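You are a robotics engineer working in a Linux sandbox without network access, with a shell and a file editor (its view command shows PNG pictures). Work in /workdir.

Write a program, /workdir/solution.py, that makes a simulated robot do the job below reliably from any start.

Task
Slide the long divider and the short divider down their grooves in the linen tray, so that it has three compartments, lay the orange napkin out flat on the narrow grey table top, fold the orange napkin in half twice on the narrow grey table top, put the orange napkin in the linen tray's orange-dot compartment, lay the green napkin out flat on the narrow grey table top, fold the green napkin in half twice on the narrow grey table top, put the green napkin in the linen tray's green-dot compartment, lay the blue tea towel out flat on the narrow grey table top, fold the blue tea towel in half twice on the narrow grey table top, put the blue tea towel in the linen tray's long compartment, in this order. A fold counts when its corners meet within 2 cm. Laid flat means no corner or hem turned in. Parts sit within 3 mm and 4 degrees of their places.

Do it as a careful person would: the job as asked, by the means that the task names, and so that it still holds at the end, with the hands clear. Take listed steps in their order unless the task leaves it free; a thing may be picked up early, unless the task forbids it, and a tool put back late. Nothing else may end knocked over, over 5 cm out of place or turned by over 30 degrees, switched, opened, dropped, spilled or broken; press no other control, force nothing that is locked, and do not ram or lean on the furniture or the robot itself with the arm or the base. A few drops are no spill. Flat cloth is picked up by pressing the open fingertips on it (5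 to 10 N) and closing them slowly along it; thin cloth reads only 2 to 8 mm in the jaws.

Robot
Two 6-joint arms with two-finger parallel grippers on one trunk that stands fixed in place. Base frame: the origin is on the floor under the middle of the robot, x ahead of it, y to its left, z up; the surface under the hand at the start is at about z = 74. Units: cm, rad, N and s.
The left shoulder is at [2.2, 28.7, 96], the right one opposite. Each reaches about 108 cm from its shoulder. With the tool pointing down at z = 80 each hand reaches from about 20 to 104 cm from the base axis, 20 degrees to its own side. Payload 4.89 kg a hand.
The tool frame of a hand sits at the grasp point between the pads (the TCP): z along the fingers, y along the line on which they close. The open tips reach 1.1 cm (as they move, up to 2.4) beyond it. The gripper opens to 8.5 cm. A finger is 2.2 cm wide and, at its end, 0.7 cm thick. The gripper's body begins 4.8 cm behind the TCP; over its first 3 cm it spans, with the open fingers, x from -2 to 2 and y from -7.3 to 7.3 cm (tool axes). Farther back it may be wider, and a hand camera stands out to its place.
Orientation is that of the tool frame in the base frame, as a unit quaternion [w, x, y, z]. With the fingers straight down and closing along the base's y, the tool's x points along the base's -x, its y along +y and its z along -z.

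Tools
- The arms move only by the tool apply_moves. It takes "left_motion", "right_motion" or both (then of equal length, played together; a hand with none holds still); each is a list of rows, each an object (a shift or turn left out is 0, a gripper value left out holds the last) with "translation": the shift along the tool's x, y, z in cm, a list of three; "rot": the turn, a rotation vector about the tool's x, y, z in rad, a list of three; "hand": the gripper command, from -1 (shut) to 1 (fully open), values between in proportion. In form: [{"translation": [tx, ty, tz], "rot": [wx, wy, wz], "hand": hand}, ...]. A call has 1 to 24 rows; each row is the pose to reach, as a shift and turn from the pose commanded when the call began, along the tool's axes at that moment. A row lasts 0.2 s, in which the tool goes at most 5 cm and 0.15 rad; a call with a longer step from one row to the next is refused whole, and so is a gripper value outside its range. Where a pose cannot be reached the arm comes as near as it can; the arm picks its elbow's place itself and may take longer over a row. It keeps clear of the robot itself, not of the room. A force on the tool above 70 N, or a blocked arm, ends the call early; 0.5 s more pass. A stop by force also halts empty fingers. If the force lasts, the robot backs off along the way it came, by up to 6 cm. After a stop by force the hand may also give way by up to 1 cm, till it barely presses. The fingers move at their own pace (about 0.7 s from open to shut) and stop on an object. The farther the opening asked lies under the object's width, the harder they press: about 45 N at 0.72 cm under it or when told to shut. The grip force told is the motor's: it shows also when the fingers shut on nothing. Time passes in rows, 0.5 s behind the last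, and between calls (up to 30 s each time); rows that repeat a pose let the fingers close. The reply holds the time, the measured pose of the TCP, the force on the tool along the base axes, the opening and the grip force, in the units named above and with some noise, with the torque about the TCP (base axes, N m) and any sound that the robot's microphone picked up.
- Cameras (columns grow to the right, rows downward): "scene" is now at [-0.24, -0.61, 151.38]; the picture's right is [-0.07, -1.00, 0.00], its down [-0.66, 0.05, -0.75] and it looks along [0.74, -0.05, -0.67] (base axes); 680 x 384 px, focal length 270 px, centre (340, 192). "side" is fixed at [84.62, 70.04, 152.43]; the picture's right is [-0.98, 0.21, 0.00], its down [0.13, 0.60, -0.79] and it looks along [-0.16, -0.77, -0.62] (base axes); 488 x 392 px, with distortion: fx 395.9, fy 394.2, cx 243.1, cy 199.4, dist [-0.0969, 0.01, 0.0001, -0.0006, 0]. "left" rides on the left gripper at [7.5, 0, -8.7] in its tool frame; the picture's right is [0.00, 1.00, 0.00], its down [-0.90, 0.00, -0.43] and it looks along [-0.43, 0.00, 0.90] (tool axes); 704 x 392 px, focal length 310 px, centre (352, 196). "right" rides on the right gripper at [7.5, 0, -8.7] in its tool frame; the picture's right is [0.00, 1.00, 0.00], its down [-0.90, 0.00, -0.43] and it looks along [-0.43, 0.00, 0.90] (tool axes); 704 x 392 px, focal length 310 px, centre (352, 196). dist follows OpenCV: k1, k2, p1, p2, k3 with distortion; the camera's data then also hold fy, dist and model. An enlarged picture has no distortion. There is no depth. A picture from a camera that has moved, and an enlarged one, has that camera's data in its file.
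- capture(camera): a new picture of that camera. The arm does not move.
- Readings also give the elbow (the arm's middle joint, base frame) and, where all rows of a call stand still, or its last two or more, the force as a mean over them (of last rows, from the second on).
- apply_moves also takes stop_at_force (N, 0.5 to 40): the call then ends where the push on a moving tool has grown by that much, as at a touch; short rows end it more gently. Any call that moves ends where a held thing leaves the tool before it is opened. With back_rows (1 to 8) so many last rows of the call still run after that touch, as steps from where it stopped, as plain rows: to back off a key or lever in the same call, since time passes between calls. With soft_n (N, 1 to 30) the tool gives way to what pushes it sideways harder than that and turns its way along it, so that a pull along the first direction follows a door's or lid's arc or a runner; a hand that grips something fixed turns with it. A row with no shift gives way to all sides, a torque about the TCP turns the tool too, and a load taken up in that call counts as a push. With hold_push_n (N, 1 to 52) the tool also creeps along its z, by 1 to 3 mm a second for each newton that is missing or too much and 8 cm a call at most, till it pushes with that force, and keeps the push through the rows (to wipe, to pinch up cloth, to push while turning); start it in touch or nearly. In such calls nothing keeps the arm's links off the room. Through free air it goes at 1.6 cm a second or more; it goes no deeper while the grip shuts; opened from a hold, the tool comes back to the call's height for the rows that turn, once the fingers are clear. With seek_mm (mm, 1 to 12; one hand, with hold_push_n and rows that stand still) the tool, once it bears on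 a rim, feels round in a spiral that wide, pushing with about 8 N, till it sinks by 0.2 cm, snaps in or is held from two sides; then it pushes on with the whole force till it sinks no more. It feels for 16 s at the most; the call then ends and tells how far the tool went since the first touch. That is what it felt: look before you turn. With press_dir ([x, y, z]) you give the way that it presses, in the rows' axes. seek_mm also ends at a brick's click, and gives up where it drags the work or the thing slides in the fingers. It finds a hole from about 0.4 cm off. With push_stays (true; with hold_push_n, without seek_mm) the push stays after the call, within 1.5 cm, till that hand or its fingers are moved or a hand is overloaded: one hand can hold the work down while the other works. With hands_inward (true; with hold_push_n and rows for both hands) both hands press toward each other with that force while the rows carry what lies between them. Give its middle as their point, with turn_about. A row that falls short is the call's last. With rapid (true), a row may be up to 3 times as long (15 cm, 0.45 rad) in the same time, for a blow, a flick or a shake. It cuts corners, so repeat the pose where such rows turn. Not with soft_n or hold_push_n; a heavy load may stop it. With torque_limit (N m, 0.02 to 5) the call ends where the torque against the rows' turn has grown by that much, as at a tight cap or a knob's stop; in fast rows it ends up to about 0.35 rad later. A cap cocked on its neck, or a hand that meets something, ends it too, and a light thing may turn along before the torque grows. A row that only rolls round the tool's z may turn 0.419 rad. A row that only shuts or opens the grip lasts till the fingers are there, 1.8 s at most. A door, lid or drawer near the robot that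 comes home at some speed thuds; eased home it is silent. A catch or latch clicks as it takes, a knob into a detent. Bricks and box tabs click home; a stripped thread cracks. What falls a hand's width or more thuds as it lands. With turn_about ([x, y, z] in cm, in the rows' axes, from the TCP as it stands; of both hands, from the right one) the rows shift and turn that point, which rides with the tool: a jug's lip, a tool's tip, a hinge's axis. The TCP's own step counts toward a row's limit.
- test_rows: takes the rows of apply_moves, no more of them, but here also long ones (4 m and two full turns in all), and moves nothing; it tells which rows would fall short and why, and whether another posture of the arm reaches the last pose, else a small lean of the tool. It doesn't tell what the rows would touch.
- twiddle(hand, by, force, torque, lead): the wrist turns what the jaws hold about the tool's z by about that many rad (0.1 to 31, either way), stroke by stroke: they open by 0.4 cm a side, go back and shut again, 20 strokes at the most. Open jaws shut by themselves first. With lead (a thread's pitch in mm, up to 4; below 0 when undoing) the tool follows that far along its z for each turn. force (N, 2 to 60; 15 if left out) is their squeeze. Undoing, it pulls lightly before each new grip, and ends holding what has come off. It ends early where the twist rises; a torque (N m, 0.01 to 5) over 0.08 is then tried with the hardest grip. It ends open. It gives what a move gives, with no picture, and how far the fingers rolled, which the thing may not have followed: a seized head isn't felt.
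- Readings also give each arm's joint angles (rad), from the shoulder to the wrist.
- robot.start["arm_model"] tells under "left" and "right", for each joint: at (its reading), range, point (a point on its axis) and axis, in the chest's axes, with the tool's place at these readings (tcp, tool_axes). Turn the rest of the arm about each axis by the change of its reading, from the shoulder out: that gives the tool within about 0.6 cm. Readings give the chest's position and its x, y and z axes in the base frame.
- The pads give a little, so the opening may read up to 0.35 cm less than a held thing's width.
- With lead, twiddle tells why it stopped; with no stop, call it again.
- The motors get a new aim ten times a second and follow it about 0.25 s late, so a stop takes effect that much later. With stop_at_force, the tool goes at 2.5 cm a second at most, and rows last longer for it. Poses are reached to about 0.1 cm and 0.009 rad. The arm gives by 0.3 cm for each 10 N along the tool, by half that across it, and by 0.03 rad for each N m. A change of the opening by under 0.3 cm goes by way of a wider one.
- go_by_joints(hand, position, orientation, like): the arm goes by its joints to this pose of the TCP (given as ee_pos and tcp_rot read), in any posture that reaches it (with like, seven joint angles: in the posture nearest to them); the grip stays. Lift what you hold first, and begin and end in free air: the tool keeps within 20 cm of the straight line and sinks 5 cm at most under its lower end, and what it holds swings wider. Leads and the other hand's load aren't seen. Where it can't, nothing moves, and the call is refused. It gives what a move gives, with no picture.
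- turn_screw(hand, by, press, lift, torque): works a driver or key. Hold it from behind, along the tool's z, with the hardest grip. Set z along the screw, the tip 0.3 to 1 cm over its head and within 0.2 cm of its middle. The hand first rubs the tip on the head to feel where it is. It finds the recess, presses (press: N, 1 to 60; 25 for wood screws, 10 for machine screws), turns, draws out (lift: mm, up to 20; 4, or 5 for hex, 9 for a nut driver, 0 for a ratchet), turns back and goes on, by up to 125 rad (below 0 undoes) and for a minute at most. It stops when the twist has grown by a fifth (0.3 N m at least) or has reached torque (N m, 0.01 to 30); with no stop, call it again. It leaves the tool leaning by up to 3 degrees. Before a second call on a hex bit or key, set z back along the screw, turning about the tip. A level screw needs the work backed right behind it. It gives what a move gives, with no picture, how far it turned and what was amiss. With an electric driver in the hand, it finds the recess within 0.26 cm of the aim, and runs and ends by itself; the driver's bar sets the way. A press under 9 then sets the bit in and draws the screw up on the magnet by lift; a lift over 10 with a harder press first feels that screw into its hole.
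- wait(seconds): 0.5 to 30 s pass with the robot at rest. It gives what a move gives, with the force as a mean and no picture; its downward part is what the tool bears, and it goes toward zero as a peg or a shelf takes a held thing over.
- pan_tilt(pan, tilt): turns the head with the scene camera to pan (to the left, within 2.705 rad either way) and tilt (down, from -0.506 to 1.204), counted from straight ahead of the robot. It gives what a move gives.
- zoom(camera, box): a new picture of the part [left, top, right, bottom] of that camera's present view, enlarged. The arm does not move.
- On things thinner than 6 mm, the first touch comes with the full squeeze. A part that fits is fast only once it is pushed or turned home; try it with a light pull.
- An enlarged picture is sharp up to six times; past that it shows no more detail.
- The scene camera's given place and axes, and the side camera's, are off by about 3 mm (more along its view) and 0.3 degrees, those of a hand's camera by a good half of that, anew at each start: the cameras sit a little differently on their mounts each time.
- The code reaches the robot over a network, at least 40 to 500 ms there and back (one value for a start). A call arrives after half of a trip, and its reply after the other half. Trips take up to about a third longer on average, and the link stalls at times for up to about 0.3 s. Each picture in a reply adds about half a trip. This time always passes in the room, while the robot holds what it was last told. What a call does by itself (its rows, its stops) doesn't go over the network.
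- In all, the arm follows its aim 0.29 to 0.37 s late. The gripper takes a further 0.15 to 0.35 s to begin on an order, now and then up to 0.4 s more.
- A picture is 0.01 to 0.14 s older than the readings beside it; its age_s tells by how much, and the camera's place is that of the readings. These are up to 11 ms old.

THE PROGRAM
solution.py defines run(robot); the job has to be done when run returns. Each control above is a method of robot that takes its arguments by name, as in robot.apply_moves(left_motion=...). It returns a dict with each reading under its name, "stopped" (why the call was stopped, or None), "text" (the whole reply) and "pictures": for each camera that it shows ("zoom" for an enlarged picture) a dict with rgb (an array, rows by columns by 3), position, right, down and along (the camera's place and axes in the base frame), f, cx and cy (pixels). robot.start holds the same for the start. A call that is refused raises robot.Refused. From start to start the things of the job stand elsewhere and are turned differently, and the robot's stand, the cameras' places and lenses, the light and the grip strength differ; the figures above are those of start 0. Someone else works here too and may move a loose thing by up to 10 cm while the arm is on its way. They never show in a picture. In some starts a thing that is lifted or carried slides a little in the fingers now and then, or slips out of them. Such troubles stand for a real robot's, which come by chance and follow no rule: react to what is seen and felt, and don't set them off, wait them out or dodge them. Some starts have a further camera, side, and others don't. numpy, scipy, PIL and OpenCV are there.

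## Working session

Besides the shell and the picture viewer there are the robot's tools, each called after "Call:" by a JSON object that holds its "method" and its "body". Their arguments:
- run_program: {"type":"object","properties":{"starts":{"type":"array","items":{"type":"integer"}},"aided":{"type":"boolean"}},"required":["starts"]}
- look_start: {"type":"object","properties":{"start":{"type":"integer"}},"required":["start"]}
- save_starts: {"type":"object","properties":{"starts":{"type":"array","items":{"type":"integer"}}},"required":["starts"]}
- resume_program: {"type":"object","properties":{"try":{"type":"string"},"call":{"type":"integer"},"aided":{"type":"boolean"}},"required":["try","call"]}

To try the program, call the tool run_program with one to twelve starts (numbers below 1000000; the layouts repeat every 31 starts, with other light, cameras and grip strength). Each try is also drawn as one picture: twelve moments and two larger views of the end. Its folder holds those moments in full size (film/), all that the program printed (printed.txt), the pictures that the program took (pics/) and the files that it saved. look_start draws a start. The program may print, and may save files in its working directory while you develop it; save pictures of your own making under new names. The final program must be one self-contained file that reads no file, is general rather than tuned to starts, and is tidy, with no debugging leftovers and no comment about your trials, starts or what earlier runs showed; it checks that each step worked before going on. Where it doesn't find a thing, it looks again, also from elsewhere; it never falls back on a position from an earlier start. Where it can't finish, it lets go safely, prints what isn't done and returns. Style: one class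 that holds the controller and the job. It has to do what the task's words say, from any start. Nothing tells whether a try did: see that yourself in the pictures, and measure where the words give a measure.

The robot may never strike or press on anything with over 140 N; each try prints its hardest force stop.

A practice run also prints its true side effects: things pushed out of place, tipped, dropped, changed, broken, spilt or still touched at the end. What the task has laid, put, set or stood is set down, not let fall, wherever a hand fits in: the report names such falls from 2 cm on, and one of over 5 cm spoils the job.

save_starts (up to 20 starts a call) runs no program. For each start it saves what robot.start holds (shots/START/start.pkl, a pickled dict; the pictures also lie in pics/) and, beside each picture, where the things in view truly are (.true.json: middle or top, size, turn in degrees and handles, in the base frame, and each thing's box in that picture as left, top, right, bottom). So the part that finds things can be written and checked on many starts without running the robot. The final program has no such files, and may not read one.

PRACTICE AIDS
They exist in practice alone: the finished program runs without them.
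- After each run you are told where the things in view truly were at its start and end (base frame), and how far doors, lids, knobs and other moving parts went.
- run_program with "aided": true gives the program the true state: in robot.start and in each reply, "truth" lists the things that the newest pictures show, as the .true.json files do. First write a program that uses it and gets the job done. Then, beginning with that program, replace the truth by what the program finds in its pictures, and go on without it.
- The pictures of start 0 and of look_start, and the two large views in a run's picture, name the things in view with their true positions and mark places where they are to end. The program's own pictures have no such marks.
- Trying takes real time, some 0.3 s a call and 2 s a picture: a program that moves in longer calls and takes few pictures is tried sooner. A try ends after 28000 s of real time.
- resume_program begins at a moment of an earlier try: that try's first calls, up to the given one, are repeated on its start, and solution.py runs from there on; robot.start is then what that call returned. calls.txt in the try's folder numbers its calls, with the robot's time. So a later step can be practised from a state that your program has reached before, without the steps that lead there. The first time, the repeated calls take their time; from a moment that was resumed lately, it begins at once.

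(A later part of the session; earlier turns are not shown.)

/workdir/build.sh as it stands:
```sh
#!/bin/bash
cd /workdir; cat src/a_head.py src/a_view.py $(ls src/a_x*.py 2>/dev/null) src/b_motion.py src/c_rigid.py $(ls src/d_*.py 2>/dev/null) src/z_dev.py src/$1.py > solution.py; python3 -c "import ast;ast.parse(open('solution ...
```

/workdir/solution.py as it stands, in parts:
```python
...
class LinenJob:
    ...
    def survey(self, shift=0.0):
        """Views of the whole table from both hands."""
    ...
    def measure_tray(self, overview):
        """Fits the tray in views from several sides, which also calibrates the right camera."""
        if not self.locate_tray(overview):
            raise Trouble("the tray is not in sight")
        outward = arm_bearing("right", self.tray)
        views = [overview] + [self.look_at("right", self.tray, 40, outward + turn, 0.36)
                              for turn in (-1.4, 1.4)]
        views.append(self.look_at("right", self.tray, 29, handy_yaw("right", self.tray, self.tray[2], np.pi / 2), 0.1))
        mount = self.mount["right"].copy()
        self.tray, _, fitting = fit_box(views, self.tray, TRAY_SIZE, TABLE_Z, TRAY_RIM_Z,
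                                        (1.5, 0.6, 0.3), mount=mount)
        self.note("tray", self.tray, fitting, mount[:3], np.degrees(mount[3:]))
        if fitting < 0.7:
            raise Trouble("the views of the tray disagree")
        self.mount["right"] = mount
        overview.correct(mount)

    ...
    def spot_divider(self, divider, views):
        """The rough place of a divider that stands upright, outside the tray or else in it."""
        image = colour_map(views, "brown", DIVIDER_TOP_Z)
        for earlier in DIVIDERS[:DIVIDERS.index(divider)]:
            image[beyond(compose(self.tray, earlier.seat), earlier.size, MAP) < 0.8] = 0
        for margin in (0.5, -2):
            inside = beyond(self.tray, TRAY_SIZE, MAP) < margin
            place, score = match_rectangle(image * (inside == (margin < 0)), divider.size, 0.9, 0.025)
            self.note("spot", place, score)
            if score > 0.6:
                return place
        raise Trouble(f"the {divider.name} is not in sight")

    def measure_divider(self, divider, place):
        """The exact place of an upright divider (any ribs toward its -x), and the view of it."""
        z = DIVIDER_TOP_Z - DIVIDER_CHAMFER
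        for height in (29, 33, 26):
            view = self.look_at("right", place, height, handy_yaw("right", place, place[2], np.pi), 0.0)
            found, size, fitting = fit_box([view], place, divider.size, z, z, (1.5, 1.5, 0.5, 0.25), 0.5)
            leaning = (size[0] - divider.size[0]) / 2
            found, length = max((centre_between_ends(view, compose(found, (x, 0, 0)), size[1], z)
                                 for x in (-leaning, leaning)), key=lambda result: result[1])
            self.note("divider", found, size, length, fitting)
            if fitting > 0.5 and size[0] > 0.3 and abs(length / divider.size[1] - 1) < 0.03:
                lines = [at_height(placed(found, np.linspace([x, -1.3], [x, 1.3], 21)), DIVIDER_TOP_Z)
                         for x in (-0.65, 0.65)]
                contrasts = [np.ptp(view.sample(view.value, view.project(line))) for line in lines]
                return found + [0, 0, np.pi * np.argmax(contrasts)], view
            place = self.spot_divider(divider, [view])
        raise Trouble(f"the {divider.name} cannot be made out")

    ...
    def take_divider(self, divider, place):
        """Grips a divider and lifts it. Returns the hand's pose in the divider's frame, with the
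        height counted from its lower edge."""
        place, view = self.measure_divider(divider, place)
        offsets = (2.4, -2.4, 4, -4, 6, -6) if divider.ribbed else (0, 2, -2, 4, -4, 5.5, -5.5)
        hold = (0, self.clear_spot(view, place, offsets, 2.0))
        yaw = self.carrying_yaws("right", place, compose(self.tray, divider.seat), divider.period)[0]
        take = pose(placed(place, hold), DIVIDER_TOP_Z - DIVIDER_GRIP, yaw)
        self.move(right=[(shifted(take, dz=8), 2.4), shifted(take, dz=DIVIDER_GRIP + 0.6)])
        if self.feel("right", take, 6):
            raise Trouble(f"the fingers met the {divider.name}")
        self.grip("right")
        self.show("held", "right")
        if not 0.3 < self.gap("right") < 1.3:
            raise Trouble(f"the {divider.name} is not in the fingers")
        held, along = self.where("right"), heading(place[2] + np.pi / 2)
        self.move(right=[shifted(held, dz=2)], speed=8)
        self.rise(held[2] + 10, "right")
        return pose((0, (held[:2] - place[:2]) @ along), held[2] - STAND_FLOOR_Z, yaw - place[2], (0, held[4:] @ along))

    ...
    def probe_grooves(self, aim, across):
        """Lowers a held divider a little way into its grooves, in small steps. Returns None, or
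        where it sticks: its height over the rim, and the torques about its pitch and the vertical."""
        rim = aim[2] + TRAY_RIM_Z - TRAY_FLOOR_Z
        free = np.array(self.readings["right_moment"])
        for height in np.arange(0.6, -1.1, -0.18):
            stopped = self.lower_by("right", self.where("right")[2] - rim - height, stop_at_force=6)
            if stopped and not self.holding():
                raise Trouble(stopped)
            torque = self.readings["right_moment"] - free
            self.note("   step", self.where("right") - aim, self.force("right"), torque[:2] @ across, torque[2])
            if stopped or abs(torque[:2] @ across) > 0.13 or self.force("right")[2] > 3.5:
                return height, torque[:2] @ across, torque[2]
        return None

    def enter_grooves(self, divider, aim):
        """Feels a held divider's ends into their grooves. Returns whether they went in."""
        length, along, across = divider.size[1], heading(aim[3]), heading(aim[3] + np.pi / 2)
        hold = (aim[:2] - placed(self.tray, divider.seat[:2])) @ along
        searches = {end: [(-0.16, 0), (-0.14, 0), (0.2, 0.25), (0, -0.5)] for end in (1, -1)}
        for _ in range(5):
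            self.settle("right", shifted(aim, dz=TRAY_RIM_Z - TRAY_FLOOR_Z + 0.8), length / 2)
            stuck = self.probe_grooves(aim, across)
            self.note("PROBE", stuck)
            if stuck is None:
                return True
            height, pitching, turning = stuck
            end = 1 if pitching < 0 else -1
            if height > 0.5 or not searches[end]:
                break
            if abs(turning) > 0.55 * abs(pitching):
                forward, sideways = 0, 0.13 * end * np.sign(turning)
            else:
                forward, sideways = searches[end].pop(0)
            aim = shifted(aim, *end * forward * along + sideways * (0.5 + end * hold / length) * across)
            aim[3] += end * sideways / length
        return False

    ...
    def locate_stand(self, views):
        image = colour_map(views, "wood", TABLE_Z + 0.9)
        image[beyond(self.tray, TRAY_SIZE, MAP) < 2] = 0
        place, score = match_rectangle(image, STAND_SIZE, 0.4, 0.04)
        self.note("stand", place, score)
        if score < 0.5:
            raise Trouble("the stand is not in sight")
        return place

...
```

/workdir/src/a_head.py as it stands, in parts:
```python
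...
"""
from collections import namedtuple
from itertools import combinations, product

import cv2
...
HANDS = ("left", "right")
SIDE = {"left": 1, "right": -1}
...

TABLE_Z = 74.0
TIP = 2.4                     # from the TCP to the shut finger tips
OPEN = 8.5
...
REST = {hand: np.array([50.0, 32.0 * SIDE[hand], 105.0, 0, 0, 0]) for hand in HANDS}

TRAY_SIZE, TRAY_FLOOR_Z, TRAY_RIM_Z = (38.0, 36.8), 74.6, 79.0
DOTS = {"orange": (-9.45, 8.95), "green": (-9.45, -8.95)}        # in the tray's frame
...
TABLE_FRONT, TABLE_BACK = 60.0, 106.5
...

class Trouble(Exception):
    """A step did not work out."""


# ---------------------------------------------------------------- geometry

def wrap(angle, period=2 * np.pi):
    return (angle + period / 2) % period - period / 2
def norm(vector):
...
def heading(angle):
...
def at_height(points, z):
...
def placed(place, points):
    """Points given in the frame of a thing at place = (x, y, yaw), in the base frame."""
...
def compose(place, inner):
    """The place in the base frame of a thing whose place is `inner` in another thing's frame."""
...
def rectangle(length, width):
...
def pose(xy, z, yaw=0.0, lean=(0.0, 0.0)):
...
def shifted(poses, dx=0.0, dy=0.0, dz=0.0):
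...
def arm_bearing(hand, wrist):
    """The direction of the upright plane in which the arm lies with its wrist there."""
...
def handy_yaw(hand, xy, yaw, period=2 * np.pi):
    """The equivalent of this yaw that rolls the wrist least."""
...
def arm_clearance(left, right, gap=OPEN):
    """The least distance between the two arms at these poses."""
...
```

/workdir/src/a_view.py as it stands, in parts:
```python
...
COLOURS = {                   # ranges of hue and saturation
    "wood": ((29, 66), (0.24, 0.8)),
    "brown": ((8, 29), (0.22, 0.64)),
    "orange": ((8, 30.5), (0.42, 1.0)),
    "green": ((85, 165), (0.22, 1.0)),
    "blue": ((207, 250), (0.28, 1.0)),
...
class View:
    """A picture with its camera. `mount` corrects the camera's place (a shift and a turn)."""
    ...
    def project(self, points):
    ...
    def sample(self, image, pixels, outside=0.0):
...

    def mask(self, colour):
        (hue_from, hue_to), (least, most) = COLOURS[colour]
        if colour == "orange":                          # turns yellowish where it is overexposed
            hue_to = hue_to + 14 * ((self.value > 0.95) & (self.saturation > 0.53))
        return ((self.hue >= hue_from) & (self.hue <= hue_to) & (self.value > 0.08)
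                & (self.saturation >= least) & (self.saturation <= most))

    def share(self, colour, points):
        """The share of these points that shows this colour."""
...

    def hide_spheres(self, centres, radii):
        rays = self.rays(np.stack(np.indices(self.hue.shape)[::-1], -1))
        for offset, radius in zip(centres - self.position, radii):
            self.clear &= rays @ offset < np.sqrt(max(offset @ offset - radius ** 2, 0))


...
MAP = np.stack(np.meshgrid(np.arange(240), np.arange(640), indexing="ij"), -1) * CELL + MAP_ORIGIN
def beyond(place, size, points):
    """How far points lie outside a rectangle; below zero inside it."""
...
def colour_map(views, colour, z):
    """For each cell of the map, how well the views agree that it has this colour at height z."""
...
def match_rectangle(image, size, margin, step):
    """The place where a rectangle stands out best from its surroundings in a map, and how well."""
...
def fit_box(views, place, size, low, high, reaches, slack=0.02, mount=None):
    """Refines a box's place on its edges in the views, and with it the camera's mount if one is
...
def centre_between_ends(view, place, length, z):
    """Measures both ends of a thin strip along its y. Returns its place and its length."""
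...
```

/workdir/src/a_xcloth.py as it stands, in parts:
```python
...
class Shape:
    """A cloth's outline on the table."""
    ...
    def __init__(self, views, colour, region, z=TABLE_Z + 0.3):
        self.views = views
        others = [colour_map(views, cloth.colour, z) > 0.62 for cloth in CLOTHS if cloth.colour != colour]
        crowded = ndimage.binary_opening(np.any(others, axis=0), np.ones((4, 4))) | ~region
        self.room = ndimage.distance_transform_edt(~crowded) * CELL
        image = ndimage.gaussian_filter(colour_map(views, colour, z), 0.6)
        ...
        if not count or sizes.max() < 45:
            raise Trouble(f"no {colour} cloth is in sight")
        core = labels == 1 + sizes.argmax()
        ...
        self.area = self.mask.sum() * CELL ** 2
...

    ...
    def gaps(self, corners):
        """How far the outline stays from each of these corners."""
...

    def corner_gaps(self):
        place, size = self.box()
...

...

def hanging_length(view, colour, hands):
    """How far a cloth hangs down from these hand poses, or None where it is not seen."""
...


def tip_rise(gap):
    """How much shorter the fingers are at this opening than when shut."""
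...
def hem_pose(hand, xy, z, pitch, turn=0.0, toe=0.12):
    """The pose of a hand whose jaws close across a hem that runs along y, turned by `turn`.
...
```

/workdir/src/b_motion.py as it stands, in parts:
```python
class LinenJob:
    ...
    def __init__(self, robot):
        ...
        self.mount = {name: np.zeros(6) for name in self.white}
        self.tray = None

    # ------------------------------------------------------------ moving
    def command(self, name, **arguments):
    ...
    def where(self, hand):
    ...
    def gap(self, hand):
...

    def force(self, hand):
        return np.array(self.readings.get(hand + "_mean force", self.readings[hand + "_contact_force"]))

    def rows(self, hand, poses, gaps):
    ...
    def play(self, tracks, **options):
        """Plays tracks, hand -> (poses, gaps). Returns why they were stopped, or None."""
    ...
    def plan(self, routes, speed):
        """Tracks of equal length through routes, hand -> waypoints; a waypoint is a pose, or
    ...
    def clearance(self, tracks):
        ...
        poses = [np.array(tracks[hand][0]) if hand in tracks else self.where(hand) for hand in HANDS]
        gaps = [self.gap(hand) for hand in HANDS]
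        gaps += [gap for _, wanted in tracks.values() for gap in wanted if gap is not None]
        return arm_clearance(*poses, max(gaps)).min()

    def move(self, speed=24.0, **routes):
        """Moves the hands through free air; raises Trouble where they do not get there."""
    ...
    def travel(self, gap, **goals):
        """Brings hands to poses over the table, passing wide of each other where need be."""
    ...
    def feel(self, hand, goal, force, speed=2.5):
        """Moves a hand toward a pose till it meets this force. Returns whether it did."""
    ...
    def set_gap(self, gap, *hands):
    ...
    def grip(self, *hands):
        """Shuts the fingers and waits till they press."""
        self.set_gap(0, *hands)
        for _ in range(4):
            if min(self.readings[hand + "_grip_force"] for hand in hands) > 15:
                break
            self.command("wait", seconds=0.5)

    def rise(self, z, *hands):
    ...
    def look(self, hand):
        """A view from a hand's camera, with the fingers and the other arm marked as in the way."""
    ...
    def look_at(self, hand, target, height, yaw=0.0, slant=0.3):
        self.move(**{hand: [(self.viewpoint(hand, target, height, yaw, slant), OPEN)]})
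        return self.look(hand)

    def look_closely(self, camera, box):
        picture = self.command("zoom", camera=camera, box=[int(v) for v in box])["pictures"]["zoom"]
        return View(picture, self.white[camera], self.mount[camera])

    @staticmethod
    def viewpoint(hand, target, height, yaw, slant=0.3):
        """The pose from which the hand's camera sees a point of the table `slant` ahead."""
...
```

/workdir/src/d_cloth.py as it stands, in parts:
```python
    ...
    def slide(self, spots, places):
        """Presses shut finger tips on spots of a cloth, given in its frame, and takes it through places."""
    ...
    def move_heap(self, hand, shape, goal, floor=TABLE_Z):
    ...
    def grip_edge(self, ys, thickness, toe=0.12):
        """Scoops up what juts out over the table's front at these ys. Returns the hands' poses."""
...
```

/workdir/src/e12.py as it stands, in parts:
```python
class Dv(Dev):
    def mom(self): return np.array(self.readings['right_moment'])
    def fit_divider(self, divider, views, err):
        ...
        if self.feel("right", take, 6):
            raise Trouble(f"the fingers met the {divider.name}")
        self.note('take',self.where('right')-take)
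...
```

```bash
cd /workdir; grep -h " gf " runs/02[678]_start*/log.txt | awk '{gf=$NF; tag=$5; if(tag=="slid")next; n[tag]++; if(gf<15){w[tag]++; if(tag!="pinch")print}} END{for(t in n)print t,n[t],w[t]}' | cut -c1-170; sed -n '/stand/,/area/p' runs/028_start11/log.txt | cut -c1-200 | head -30
```

```text
 494.7   845 c273 p83 edge right [59.59, -6.22, 74.7, 1.57, 1.08, 0.0] F [-0.21, -0.08, 0.06] gap 0.55 gf 6.2
 508.2   906 c282 p88 stowed right [85.61, -47.53, 76.2, 1.59, 0.15, 0.01] F [1.1, 0.1, 0.5] gap 0.54 gf 6.1
 306.0   479 c174 p33 edge right [59.64, -34.32, 74.61, 1.64, 1.07, 0.15] F [0.0, -0.12, -0.07] gap 0.2 gf 6.0
 327.5   518 c175 p35 edge right [59.54, -22.29, 74.4, 1.64, 1.08, 0.15] F [0.27, -0.01, 0.99] gap 0.23 gf 8.1
 410.2   658 c219 p51 edge right [59.43, -22.53, 74.2, 1.64, 1.08, 0.14] F [0.19, -0.09, -0.08] gap 0.16 gf 14.3
 419.0   686 c227 p56 folded right [83.4, -22.34, 75.39, 1.59, -0.01, 0.11] F [-1.1, 0.6, 0.2] gap 0.16 gf 14.4
 308.0   467 c163 p33 edge right [59.42, -27.36, 74.46, 1.64, 1.08, 0.15] F [0.68, -0.04, 2.51] gap 0.21 gf 14.4
 284.2   402 c174 p29 edge left [59.43, -0.26, 74.52, -1.64, 1.08, -0.15] F [0.08, -0.29, -0.1] gap 0.19 gf 5.9
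put 30 
gripped 32 
edge 63 6
carried 30 
held 71 
pinch 247 42
stowed 1 1
folded 28 1
 132.0   142 c90 p13 stand [66.75, -17.0, 3.08] 0.91
 134.9   146 c92 p14 stand [66.75, -17.0, 3.08] 0.93
 143.6   152 c95 p14 gripped right [66.46, -21.58, 73.96, 1.52, 0.0, -0.0] F [-0.07, -0.08, 0.32] gap 5.41 gf 35.6
 145.6   154 c96 p14    STOP stopped in row 7 (right hand): the held thing left the tool; the commanded pose is now the measured one
 145.6   154 c96 p14 Traceback (most recent call last):
  File "solution.py", line 1494, in run
    home=b.carry_stand(b.locate_stand(views),compose(b.tray,(8,0,0)),TRAY_FLOOR_Z)
  File "solution.py", line 1008, in carry_stand
    self.move(right=[shifted(take, dz=9), shifted(put, dz=9), shifted(put, dz=1.2)])
    ~~~~~~~~~^^^^^^^^^^^^^^^^^^^^^^^^^^^^^^^^^^^^^^^^^^^^^^^^^^^^^^^^^^^^^^^^^^^^^^^
  File "solution.py", line 696, in move
    raise Trouble(stopped)
<run_path>.Trouble: stopped in row 7 (right hand): the held thing left the tool; the commanded pose is now the measured one
```

```bash
cd /workdir; ls runs/028_start11 runs/028_start11/film | grep -v "^p0"; cat runs/028_start11/printed.txt; grep -l "left the tool" runs/02[0-4]_start*/log.txt runs/01[89]_start*/log.txt 2>/dev/null; for f in $(grep -l "left the tool" runs/02[0-4]_start*/log.txt); do echo $f; grep -B3 "left the tool" $f | grep "held\|STOP\|refit" | head -4 | cut -c1-150; done
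```

```text
runs/028_start11:
calls.txt
film
film.png
log.txt
pics
printed.txt
solution.py

runs/028_start11/film:
00_0s.png
01_16s.png
02_31s.png
03_44s.png
04_55s.png
05_67s.png
06_81s.png
07_94s.png
08_105s.png
09_117s.png
10_132s.png
11_146s.png
runs/022_start3/log.txt
runs/023_start12/log.txt
runs/019_start4/log.txt
runs/022_start3/log.txt
 131.3   234 c98 p8 held right [73.9, -8.03, 76.9, 1.47, 0.0, 0.0] F [-0.16, -0.03, 0.03] gap 0.61 gf 18.9
 134.6   241 c101 p8    STOP stopped in row 1 (right hand): the held thing left the tool; the commanded pose is now the measured one
<run_path>.Trouble: stopped in row 1 (right hand): the held thing left the tool; the commanded pose is now the measured one
runs/023_start12/log.txt
  33.4    41 c16 p6 held right [68.01, -15.16, 76.15, 1.47, 0.0, -0.0] F [-0.02, 0.0, 0.14] gap 0.59 gf 23.7
  40.0    51 c20 p7 refit [-0.06, -0.04, -0.0] 0.75
  43.9    56 c22 p7    STOP stopped in row 1 (right hand): the held thing left the tool; the commanded pose is now the measured one
```

```bash
cd /workdir; mkdir -p old/src028 && cp src/*.py old/src028/ && rm src/e*.py src/base*.py
python3 - <<'E'
import re
def sub(path,a,b,n=1):
    s=open(path).read(); assert s.count(a)>=1,(path,a); open(path,'w').write(s.replace(a,b) if n==0 else s.replace(a,b,n))
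H='src/a_head.py'
sub(H,'from collections import namedtuple\n','from collections import namedtuple\nfrom contextlib import contextmanager, suppress\n')
sub(H,'''TABLE_Z = 74.0
TIP = 2.4 ''','''TIP = 2.4 ''')
s=open(H).read()
a=s.index('TRAY_SIZE, TRAY_FLOOR_Z'); b=s.index('class Trouble')
s=s[:a]+'''TABLE_Z, TABLE_FRONT, TABLE_BACK = 74.0, 60.0, 106.5
TRAY_SIZE, TRAY_FLOOR_Z, TRAY_RIM_Z = (38.0, 36.8), 74.6, 79.0
DOTS = {"orange": (-9.45, 8.95), "green": (-9.45, -8.95)}        # in the tray's frame
STAND_SIZE, STAND_FLOOR_Z = (5.4, 15.0), 74.5
DIVIDER_HEIGHT, DIVIDER_CHAMFER, DIVIDER_GRIP = 4.8, 0.45, 3.2
DIVIDER_TOP_Z = STAND_FLOOR_Z + DIVIDER_HEIGHT

# A divider looks alike when turned by its period. Its seat, and its rest (a place to stand it for
# a new grip), are in the tray's frame.
Divider = namedtuple("Divider", "name size ribbed period seat rest")
DIVIDERS = (Divider("long divider", (0.6, 35.0), True, 2 * np.pi, (-0.4, 0, 0), (0, 0, 0.55)),
            Divider("short divider", (0.6, 17.3), False, np.pi, (-9.45, 0, np.pi / 2), (6, 0, 0)))

# A cloth's compartment is a place in the tray's frame and a size. It waits for its turn at its
# parking place, whose y counts from the table's left end.
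Cloth = namedtuple("Cloth", "name colour size compartment room parking")
CLOTHS = (Cloth("orange napkin", "orange", (27.6, 27.6), (*DOTS["orange"], 0), (17.5, 17.3), None),
          Cloth("green napkin", "green", (27.6, 27.6), (*DOTS["green"], 0), (17.5, 17.3), (73, -12)),
          Cloth("blue tea towel", "blue", (29.9, 43.6), (9.05, 0, 0), (18.3, 35.2), (95, -10)))
TOWEL = CLOTHS[-1]
WORK_WIDTH = 44.0             # of free table that it takes to lay out a napkin
PINCH_GAP, PINCH_DEPTH = 4.5, 2.8                          # the opening, and how much of an edge it takes
HEM_X, GRIP_X = TABLE_FRONT - 2.1, TABLE_FRONT - 0.5       # a hem juts out, and is gripped there
HEM_PITCH, HEM_INSET = 1.08, 1.3


'''+s[b:]
s=s.rstrip('\n')+'\n\n'
open(H,'w').write(s)

V='src/a_view.py'
sub(V,'''    def mask(self, colour):
        (hue_from''','''    def mask(self, colour):
        """The pixels of this colour; for "edge", those where the brightness changes sharply."""
        if colour == "edge":
            return ndimage.gaussian_gradient_magnitude(np.log(self.value + 0.05), 1.0) > 0.03
        (hue_from''')
sub(V,'''    def hide_spheres(self''','''    def hide_box(self, place, size, low, high):
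        corners = np.concatenate([at_height(placed(place, rectangle(*size)), z) for z in (low, high)])
        hull = cv2.convexHull(self.project(corners).round().astype(np.int32))
        self.clear &= cv2.fillConvexPoly(np.zeros(self.clear.shape, np.uint8), hull, 1) == 0

    def hide_spheres(self''')
s=open(V).read().rstrip('\n')+'''


def measure_upright(view, divider, place):
    """The exact place of an upright divider (any ribs toward its -x) seen from above, or None."""
    z = DIVIDER_TOP_Z - DIVIDER_CHAMFER
    place, size, fitting = fit_box([view], place, divider.size, z, z, (1.5, 1.5, 0.5, 0.25), 0.5)
    leaning = (size[0] - divider.size[0]) / 2
    place, length = max((centre_between_ends(view, compose(place, (x, 0, 0)), size[1], z)
                         for x in (-leaning, leaning)), key=lambda result: result[1])
    if fitting < 0.5 or size[0] < 0.3 or abs(length / divider.size[1] - 1) > 0.03:
        return None
    lines = [at_height(placed(place, np.linspace([x, -1.3], [x, 1.3], 21)), DIVIDER_TOP_Z) for x in (-0.65, 0.65)]
    contrasts = [np.ptp(view.sample(view.value, view.project(line))) for line in lines]
    return place + [0, 0, np.pi * np.argmax(contrasts)]


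def clearest_offset(views, colours, place, size, offsets):
    """Of these offsets along a place's y, the first where a rectangle shows least of these colours."""
    footprint = np.stack(np.meshgrid(*[np.linspace(-side / 2, side / 2, 12) for side in size]), -1)
    return min(offsets, key=lambda offset: round(20 * sum(
        view.share(colour, at_height(placed(place, footprint + [0, offset]), TABLE_Z + 2))
        for view in views for colour in colours)))
'''
open(V,'w').write(s)

X='src/a_xcloth.py'
s=open(X).read()
a=s.index('    def corner_gaps(self)'); b=s.index('def hanging_length')
s=s[:a]+'''    def is_rectangle(self, size, under, over, fill, gap):
        """Whether the sides are at most so much under or over this size, the area at least `fill`
        of it, and the outline within `gap` of all corners."""
        corners = self.corners()
        excess = np.sort(norm(corners - np.roll(corners, 1, 0))) - np.repeat(np.sort(size), 2)
        return (-under < excess.min() and excess.max() < over and self.area > fill * np.prod(size)
                and self.gaps(corners).max() < gap)

    def is_neat(self, size, folds):
        """Whether a cloth of this size lies flat, or folded in half so many times with its corners together."""
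        if folds == 0:
            return self.is_rectangle(size, 1.7, 2.0, 0.93, 1.15)
        return self.is_rectangle(np.divide(size, (2, folds)), 1.2, 1.0, 0.88, 1.6)


'''+s[b:]
s=s.rstrip('\n')+'\n\n'
open(X,'w').write(s)

B='src/b_motion.py'
sub(B,'''        self.tray = None
''','''        self.setbacks = 0
        self.tray = None
        self.table_left = None
        self.stand_home = None

    # ------------------------------------------------------------ the job

    def run(self):
        steps = [("find the linen tray", self.measure_tray)]
        steps += [(f"slide the {divider.name} down its grooves", self.fit_divider, divider) for divider in DIVIDERS]
        steps += [(f"lay out, fold and stow the {cloth.name}", self.put_away, cloth) for cloth in CLOTHS]
        while steps and self.persist(*steps[0][1:]):
            steps.pop(0)
        if steps and self.stand_home is not None and not self.persist(self.return_stand):
            steps.append(("put the divider stand back",))
        if not self.persist(self.withdraw):
            steps.append(("withdraw the hands",))
        for step in steps:
            print("Not done:", step[0])

    def persist(self, step, *arguments):
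        """Tries a step till it works, a few times at most. Returns whether it did."""
        for _ in range(6):
            with self.forgiving():
                step(*arguments)
                return True
        return False

    @contextmanager
    def forgiving(self):
        """Where the enclosed steps fail, the hands let go safely and the program goes on behind them."""
        try:
            yield
        except (Trouble, self.robot.Refused) as trouble:
            print("Setback:", trouble)
            self.setbacks += 1
            with suppress(Trouble, self.robot.Refused):
                self.let_go_safely()

    def let_go_safely(self):
        """Lowers on to the table whatever the hands hold, opens them and lifts them clear."""
        held = {hand: self.where(hand) for hand in HANDS
                if self.gap(hand) > 0.07 and self.readings[hand + "_grip_force"] > 3}
        if held and min(now[0] for now in held.values()) < TABLE_FRONT + 2:
            self.play(self.plan({hand: [shifted(now, dz=4), shifted(now, dx=20, dz=8)] for hand, now in held.items()}, 15))
        if held:
            self.play(self.plan({hand: [shifted(self.where(hand), dz=TABLE_Z + 1 - self.where(hand)[2])]
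                                 for hand in held}, 2.5), stop_at_force=5)
        self.play({hand: ([self.where(hand)], [self.gap(hand) + 2.4]) for hand in HANDS})
        self.rise(88, *HANDS)

    def withdraw(self):
        self.travel(OPEN, **REST)
''')
sub(B,'''        gaps = [self.gap(hand) for hand in HANDS]
        gaps += [gap for _, wanted in tracks.values() for gap in wanted if gap is not None]
        return arm_clearance(*poses, max(gaps)).min()''','''        gaps = [gap for _, wanted in tracks.values() for gap in wanted if gap is not None]
        return arm_clearance(*poses, max(gaps or map(self.gap, HANDS))).min()''')
sub(B,'''        """Shuts the fingers and waits till they press."""
        self.set_gap(0, *hands)
        for _ in range(4):
            if min(self.readings[hand + "_grip_force"] for hand in hands) > 15:
                break
            self.command("wait", seconds=0.5)
''','''        """Shuts the fingers and sees to it that they press."""
        self.set_gap(0, *hands)
        for anew in (False, False, True, False, True):
            weak = [hand for hand in hands if self.readings[hand + "_grip_force"] < 15]
            if weak and anew:
                self.play({hand: ([self.where(hand)], [self.gap(hand) + 0.4]) for hand in weak})
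                self.set_gap(0, *weak)
            elif weak:
                self.command("wait", seconds=0.5)

    def holding(self):
        """The hands that have something thin in their fingers."""
        return [hand for hand in HANDS if 0.07 < self.gap(hand) < 2.2]

    def step_aside(self, hand):
        self.travel(OPEN, **{hand: shifted(REST[hand], dy=12 * SIDE[hand])})

    def lower_by(self, hand, drop, speed=2.5, **options):
        """Lowers a hand straight down from where it is."""
        return self.play(self.plan({hand: [shifted(self.where(hand), dz=-drop)]}, speed), **options)
''')
sub(B,'''    def look_closely(self, camera, box):
        picture = self.command("zoom", camera=camera, box=[int(v) for v in box])["pictures"]["zoom"]
        return View(picture, self.white[camera], self.mount[camera])
''','''    def survey(self):
        """Views of the whole table from both hands, from other places after a setback."""
        shift = (0, -8, 8)[self.setbacks % 3]
        self.travel(OPEN, left=self.viewpoint("left", (82, 5 + shift), 50, 0, 0.38),
                    right=self.viewpoint("right", (82, -55 + shift), 52, 0, 0.38))
        views = [self.look(hand) for hand in HANDS]
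        if not self.locate_tray(views[1], 0.6):
            raise Trouble("the tray is not in sight")
        return views
''')
sub(B,'''        self.move(**{hand: [(self.viewpoint(hand, target, height, yaw, slant), OPEN)]})
''','''        self.travel(OPEN, **{hand: self.viewpoint(hand, target, height, yaw, slant)})
''')
sub(B,'''    def force(self, hand):
        return np.array(self.readings.get(hand + "_mean force", self.readings[hand + "_contact_force"]))
''','''    def force(self, hand):
        return np.array(self.readings.get(hand + "_mean force", self.readings[hand + "_contact_force"]))
''')
E
cat > src/c_rigid.py <<'E'

    # ------------------------------------------------------------ the tray

    def open_table(self):
        """The cells of the map that lie outside the tray."""
        return beyond(self.tray, TRAY_SIZE, MAP) > 0.8

    def floor_at(self, point):
        return TRAY_FLOOR_Z if beyond(self.tray, TRAY_SIZE, point) < 0 else TABLE_Z

    def locate_tray(self, view, tolerance):
        """Updates the tray's place, if it is off by more than this. Returns whether the tray is seen."""
        if self.tray is not None:
            place, _, fitting = fit_box([view], self.tray, TRAY_SIZE, TABLE_Z, TRAY_RIM_Z, (0.8, 0.3))
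            if fitting > 0.6:
                if norm((place - self.tray) * [1, 1, 18]) > tolerance:
                    self.tray = place
                return True
        place, score = match_rectangle(colour_map([view], "wood", TRAY_RIM_Z), TRAY_SIZE, 0.7, 0.06)
        if score < 0.55:
            return False
        options = [place + [0, 0, k * np.pi / 2] for k in range(4)]
        if self.tray is None:
            place = max(options, key=lambda option: sum(
                view.share(colour, at_height(placed(option, dot + rectangle(1.5, 1.5)), TRAY_FLOOR_Z))
                for colour, dot in DOTS.items()))
        else:
            place = min(options, key=lambda option: abs(wrap(option[2] - self.tray[2])))
        self.tray = fit_box([view], place, TRAY_SIZE, TABLE_Z, TRAY_RIM_Z, (1.5, 0.6, 0.3))[0]
        return True

    def measure_tray(self):
        """Fits the tray in views from several sides, which also calibrates the right camera."""
        self.tray = None
        views = self.survey()
        self.table_left = 4 + max(Shape(views, cloth.colour, self.open_table()).outline[:, 1].max() for cloth in CLOTHS)
        self.step_aside("left")
        outward = arm_bearing("right", self.tray)
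        views = views[1:] + [self.look_at("right", self.tray, 40, outward + turn, 0.36) for turn in (-1.4, 1.4)]
        views.append(self.look_at("right", self.tray, 29, handy_yaw("right", self.tray, self.tray[2], np.pi / 2), 0.1))
        mount = self.mount["right"].copy()
        self.tray, _, fitting = fit_box(views, self.tray, TRAY_SIZE, TABLE_Z, TRAY_RIM_Z, (1.5, 0.6, 0.3), mount=mount)
        if fitting < 0.7:
            raise Trouble("the views of the tray disagree")
        self.mount["right"] = mount

    def check_tray(self, yaw, tolerance, colour=None):
        """Sees whether the tray has moved, looking past what the right hand holds (a cloth of this colour)."""
        for height in (38, 46):
            self.move(speed=20, right=[self.viewpoint("right", self.tray, height + 4 * bool(colour), yaw, 0.3)])
            view = self.look("right")
            if colour:
                view.clear &= ~ndimage.binary_dilation(ndimage.binary_opening(view.mask(colour), iterations=3), iterations=5)
            if self.locate_tray(view, tolerance):
                return
        raise Trouble("the tray is not in sight")

    # ------------------------------------------------------------ carrying long things

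    @staticmethod
    def carrying_yaws(start, goal, period):
        """The right hand's yaws for taking a long thing across its width at one place and setting
        it down at another. The thing looks the same when turned by `period`."""
        options = []
        for half_turns in (-1, 0, 1):
            first = handy_yaw("right", start, start[2] + np.pi / 2, np.pi) + half_turns * np.pi
            second = handy_yaw("right", goal, first + goal[2] - start[2], period)
            rolls = abs(first - arm_bearing("right", start)), abs(second - arm_bearing("right", goal))
            options.append((max(rolls), first, second))
        return min(options)[1:]

    @staticmethod
    def placing_pose(grasp, place, period):
        """The pose of the right hand that has a divider standing at a place in the tray. The grasp is
        the hand's pose in the divider's frame, with the height counted from its lower edge."""
        yaw = handy_yaw("right", place, place[2] + grasp[3], period)
        place = np.append(place[:2], yaw - grasp[3])
        return pose(placed(place, grasp[:2]), TRAY_FLOOR_Z + grasp[2], yaw, placed([0, 0, place[2]], grasp[4:]))

    def set_down(self, goal, force):
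        """Sets down what the right hand holds, pressing it with this force, and lets go."""
        self.rise(goal[2] + 7.5, "right")
        self.move(right=[shifted(goal, dz=7.5), shifted(goal, dz=2)])
        self.feel("right", shifted(goal, dz=-1), force)
        self.set_gap(self.gap("right") + 1.8, "right")
        self.rise(88, "right")

    def carry(self, place, width, hold, goal):
        """Grips a low thing across its width, `hold` cm from its middle, and sets it down at a goal."""
        first, second = self.carrying_yaws(place, goal, np.pi)
        goal = np.append(goal[:2], place[2] + second - first)
        take, put = (pose(placed(end, (0, hold)), self.floor_at(end) + 0.1 - tip_rise(width), yaw)
                     for end, yaw in ((place, first), (goal, second)))
        self.travel(min(width + 2.6, OPEN), right=shifted(take, dz=5))
        self.feel("right", take, 6)
        self.grip("right")
        if abs(self.gap("right") - width) > 0.8:
            raise Trouble("the fingers did not close on the thing's sides")
        self.set_down(put, 3)

    def uncover(self, place, size, views):
        """Moves back any cloth that touches a thing."""
        for cloth in CLOTHS:
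            with suppress(NotInSight):
                shape = Shape(views, cloth.colour, self.open_table())
                if beyond(place, size, shape.outline).min() < 1.2 and shape.centre[0] < 93:
                    self.move_heap("right", shape, (min(shape.centre[0] + 10, 96), shape.centre[1]))

    # ------------------------------------------------------------ the dividers

    def seats_taken(self, divider):
        """The places and sizes of the dividers that go in before this one."""
        return [(compose(self.tray, earlier.seat), earlier.size) for earlier in DIVIDERS[:DIVIDERS.index(divider)]]

    def spot_divider(self, divider, views):
        """The rough place of a loose divider, and whether it seems to stand upright."""
        for view, (seat, size) in product(views, self.seats_taken(divider)):
            view.hide_box(seat, np.add(size, 0.8), TRAY_FLOOR_Z, DIVIDER_TOP_Z + 0.2)
        distance, found = beyond(self.tray, TRAY_SIZE, MAP), []
        for upright, region in product((True, False), (distance > 0.5, distance < -1.2)):
            size, z = (divider.size, DIVIDER_TOP_Z) if upright else ((DIVIDER_HEIGHT, divider.size[1]), TABLE_Z + 1)
            place, score = match_rectangle(colour_map(views, "brown", z) * region, size, 0.9, 0.025)
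            if score > 0.6:
                return place, upright
            found.append((score, place, upright))
        score, place, upright = max(found, key=lambda option: option[0])
        if score < 0.4:
            raise NotInSight(f"the {divider.name} is not in sight")
        return place, upright

    def find_divider(self, divider, place, upright):
        """Looks closely at a loose divider. Returns its place, whether it stands upright, and the view."""
        for height in (29, 33, 26):
            view = self.look_at("right", place, height, handy_yaw("right", place, place[2], np.pi), 0.2 * (not upright))
            exact = measure_upright(view, divider, place) if upright else None
            if exact is not None:
                return exact, True, view
            seemed_upright = upright
            place, upright = self.spot_divider(divider, [view])
            if not (upright or seemed_upright):
                return place, False, view
        raise Trouble(f"the {divider.name} cannot be made out")

    def stand_up(self, divider, place, views):
        """Lays a fallen divider on the table's front edge, takes it there by its rim and stands it
        in the tray. If it lies too near a wall for the fingers, it is only slid away from that."""
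        hold, fingers = 2.4 * divider.ribbed, placed(place, [(3.2, 0), (-3.2, 0)])
        room = np.min([abs(beyond(self.tray, TRAY_SIZE, fingers) + 0.4)]
                      + [beyond(seat, size, fingers) for seat, size in self.seats_taken(divider)], axis=0)
        if room.min() < 1.3:
            away = compose(place, (3.0 if room.argmin() else -3.0, 0, 0))
            self.slide({"right": (0, 0)}, [place, away], self.floor_at(place) + 1.3)
            return
        front = np.array([TABLE_FRONT + 0.7, 0, 0])
        front[1] = clearest_offset(views, COLOURS, front + [1.5, 0, 0], (6, divider.size[1] + 4), range(-24, 16, 3))
        self.carry(place, DIVIDER_HEIGHT, hold, front)
        self.grip_edge({"right": front[1] + hold}, 3.0, 0)
        self.move(speed=12, right=[hem_pose("right", (GRIP_X + run, front[1] + hold), TABLE_Z + z, pitch, toe=0)
                                   for run, z, pitch in ((0, 5, 0.9), (3, 12, 0))])
        grasp = pose((0, hold), front[0] + DIVIDER_HEIGHT / 2 - GRIP_X, np.pi / 2)
        self.set_down(self.placing_pose(grasp, compose(self.tray, divider.rest), np.pi), 8)

    def take_divider(self, divider, place, view):
        """Grips an upright divider and lifts it. Returns the grasp."""
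        offsets = (2.4, -2.4, 4, -4, 6, -6) if divider.ribbed else (0, 2, -2, 4, -4, 5.5, -5.5)
        hold = (0, clearest_offset([view], [cloth.colour for cloth in CLOTHS], place, (4, 4), offsets))
        yaw = self.carrying_yaws(place, compose(self.tray, divider.seat), divider.period)[0]
        take = pose(placed(place, hold), DIVIDER_TOP_Z - DIVIDER_GRIP, yaw)
        self.move(right=[(shifted(take, dz=8), 2.4), shifted(take, dz=DIVIDER_GRIP + 0.6)])
        if self.feel("right", take, 6):
            raise Trouble(f"the fingers met the {divider.name}")
        self.grip("right")
        if not 0.3 < self.gap("right") < 1.3:
            raise Trouble(f"the {divider.name} is not in the fingers")
        held, along = self.where("right"), heading(place[2] + np.pi / 2)
        self.move(right=[shifted(held, dz=2)], speed=8)
        self.rise(held[2] + 10, "right")
        return pose((0, (held[:2] - place[:2]) @ along), held[2] - STAND_FLOOR_Z, yaw - place[2], (0, held[4:] @ along))

    def settle(self, goal, lever):
        """Brings the right hand down toward a pose, correcting the errors that show at the end of a lever."""
        self.move(right=[shifted(goal, dz=4), shifted(goal, dz=2.2)])
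        for rest in (1.6, 1.0, 0.4):
            error = (self.where("right") - goal) * [1, 1, 0, 1, 1, 1]
            if norm(error[:2]) + lever * abs(error[3]) < 0.08:
                break
            self.play({"right": ([shifted(goal + 0.2 * error, dz=rest + 0.3)], [None])})
            self.lower_by("right", 0.3)

    def probe_grooves(self, aim, across):
        """Lowers a held divider a little way into its grooves, in small steps. Returns None, or
        where it sticks: its height over the rim, and the torques about its pitch and the vertical."""
        rim = aim[2] + TRAY_RIM_Z - TRAY_FLOOR_Z
        free = np.array(self.readings["right_moment"])
        for height in np.arange(0.6, -1.1, -0.18):
            stopped = self.lower_by("right", self.where("right")[2] - rim - height, stop_at_force=6)
            if stopped and "right" not in self.holding():
                raise Trouble(stopped)
            torque = self.readings["right_moment"] - free
            if stopped or abs(torque[:2] @ across) > 0.13 or self.force("right")[2] > 3.5:
                return height, torque[:2] @ across, torque[2]
        return None

    def enter_grooves(self, divider, aim):
        """Feels a held divider's ends into their grooves. Returns whether they went in."""
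        length, along, across = divider.size[1], heading(aim[3]), heading(aim[3] + np.pi / 2)
        hold = (aim[:2] - placed(self.tray, divider.seat[:2])) @ along
        searches = {end: [(-0.16, 0), (-0.14, 0), (0.2, 0.25), (0, -0.5)] for end in (1, -1)}
        for _ in range(5):
            self.settle(shifted(aim, dz=TRAY_RIM_Z - TRAY_FLOOR_Z + 0.8), length / 2)
            stuck = self.probe_grooves(aim, across)
            if stuck is None:
                return True
            height, pitching, turning = stuck
            end = 1 if pitching < 0 else -1
            if height > 0.5 or not searches[end]:
                break
            if abs(turning) > 0.55 * abs(pitching):
                forward, sideways = 0, 0.13 * end * np.sign(turning)
            else:
                forward, sideways = searches[end].pop(0)
            aim = shifted(aim, *end * forward * along + sideways * (0.5 + end * hold / length) * across)
            aim[3] += end * sideways / length
        return False

    def insert_divider(self, divider, grasp):
        """Slides a held divider down its grooves, or else stands it in the tray for a new grip."""
        self.check_tray(self.placing_pose(grasp, compose(self.tray, divider.seat), divider.period)[3], 0.2)
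        aim = self.placing_pose(grasp, compose(self.tray, divider.seat), divider.period)
        if not self.enter_grooves(divider, aim):
            self.set_down(self.placing_pose(grasp, compose(self.tray, divider.rest), divider.period), 8)
            raise Trouble(f"the {divider.name} does not enter its grooves")
        self.lower_by("right", self.where("right")[2] - aim[2] - 0.6, 1.8, soft_n=1, stop_at_force=12)
        self.lower_by("right", self.where("right")[2] - aim[2] + 0.5, stop_at_force=10)
        self.set_gap(2.4, "right")

    def shows_in_seat(self, divider, view, above):
        """For each end of a divider's seat, the share of a line so far above its top that is brown."""
        lines = [np.linspace([0, 0.3], [0, 0.45], 9) * divider.size[1] * end for end in (1, -1)]
        return [view.share("brown", at_height(placed(compose(self.tray, divider.seat), line),
                                              TRAY_FLOOR_Z + DIVIDER_HEIGHT + above)) for line in lines]

    def press_home(self, divider):
        """Presses a divider down at both ends. Returns whether it is felt and seen to sit in its seat."""
        seat, top = compose(self.tray, divider.seat), TRAY_FLOOR_Z + DIVIDER_HEIGHT
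        yaw, heights = handy_yaw("right", seat, seat[2], np.pi), []
        for end in (1, -1):
            touch = pose(placed(seat, (0, end * 0.27 * divider.size[1])), top, yaw)
            self.travel(0, right=shifted(touch, dz=3))
            self.feel("right", shifted(touch, dz=-1), 12)
            heights.append(self.where("right")[2] - top)
        view = self.look_at("right", seat, 36, yaw, 0.45)
        return (-0.7 < min(heights) and max(heights) < 0.25 and min(self.shows_in_seat(divider, view, -0.1)) > 0.7
                and max(self.shows_in_seat(divider, view, 1.2)) < 0.3)

    def fit_divider(self, divider):
        """Finds a divider, stands it up if it has fallen, and seats it in the tray."""
        for _ in range(4):
            views = self.survey()
            self.step_aside("left")
            if min(self.shows_in_seat(divider, views[1], -0.3)) > 0.6 and self.press_home(divider):
                return
            place, upright = self.spot_divider(divider, views)
            self.uncover(place, divider.size, views)
            place, upright, view = self.find_divider(divider, place, upright)
            if not upright:
                self.stand_up(divider, place, views)
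                continue
            self.insert_divider(divider, self.take_divider(divider, place, view))
            if self.press_home(divider):
                return
        raise Trouble(f"the {divider.name} does not sit in its grooves")

    # ------------------------------------------------------------ the stand

    def stand_on_table(self, views):
        """The place of the dividers' stand if it is on the open table, else None."""
        region = ((beyond(self.tray, TRAY_SIZE, MAP) > 2) & (MAP[..., 0] < TABLE_BACK - 2)
                  & (MAP[..., 1] > self.tray[1]) & (MAP[..., 1] < self.table_left))
        place, score = match_rectangle(colour_map(views, "wood", TABLE_Z + 0.9) * region, STAND_SIZE, 0.4, 0.04)
        return place if score > 0.55 else None

    def stand_in_tray(self):
        """The place of the stand in the long compartment, where only its edges set it off from the wood."""
        middle = compose(self.tray, TOWEL.compartment)
        view = self.look_at("right", middle, 32, handy_yaw("right", middle, middle[2], np.pi), 0.2)
        edges = colour_map([view], "edge", TRAY_FLOOR_Z + 1.2) * (beyond(middle, TOWEL.room, MAP) < -2.5)
        return match_rectangle(edges, STAND_SIZE, 0.4, 0.04)[0]

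    def move_stand(self, place, goal):
        """Carries the stand from about this place on the table, or from the tray if it is None."""
        self.step_aside("left")
        if place is None:
            self.carry(self.stand_in_tray(), STAND_SIZE[0], 4.6, goal)
            return
        view = self.look_at("right", place, 30, 0, 0.25)
        place = self.stand_on_table([view])
        if place is None:
            raise NotInSight("the stand is not in sight")
        hold = clearest_offset([view], [cloth.colour for cloth in CLOTHS], place, (10, 4), (4.6, -4.6, 0))
        self.carry(place, STAND_SIZE[0], hold, goal)

    def return_stand(self):
        """Puts the stand back where it stood."""
        for _ in range(5):
            place = self.stand_on_table(self.survey())
            if place is not None and norm(place[:2] - self.stand_home[:2]) < 2.5 \
                    and abs(wrap(place[2] - self.stand_home[2], np.pi)) < 0.2:
                return
            with self.forgiving():
                self.move_stand(place, self.stand_home)
        raise Trouble("the stand is not back in its place")
E
python3 - <<'E'
s=open('/workdir/src/a_head.py').read()
s=s.replace('''    """A step did not work out."""
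''','''    """A step did not work out."""


class NotInSight(Trouble):
    """A thing does not show in the pictures."""
''')
open('/workdir/src/a_head.py','w').write(s)
s=open('/workdir/src/a_xcloth.py').read()
s=s.replace('raise Trouble(f"no {colour} cloth is in sight")','raise NotInSight(f"no {colour} cloth is in sight")')
open('/workdir/src/a_xcloth.py','w').write(s)
E
```

```text
(no output)
```

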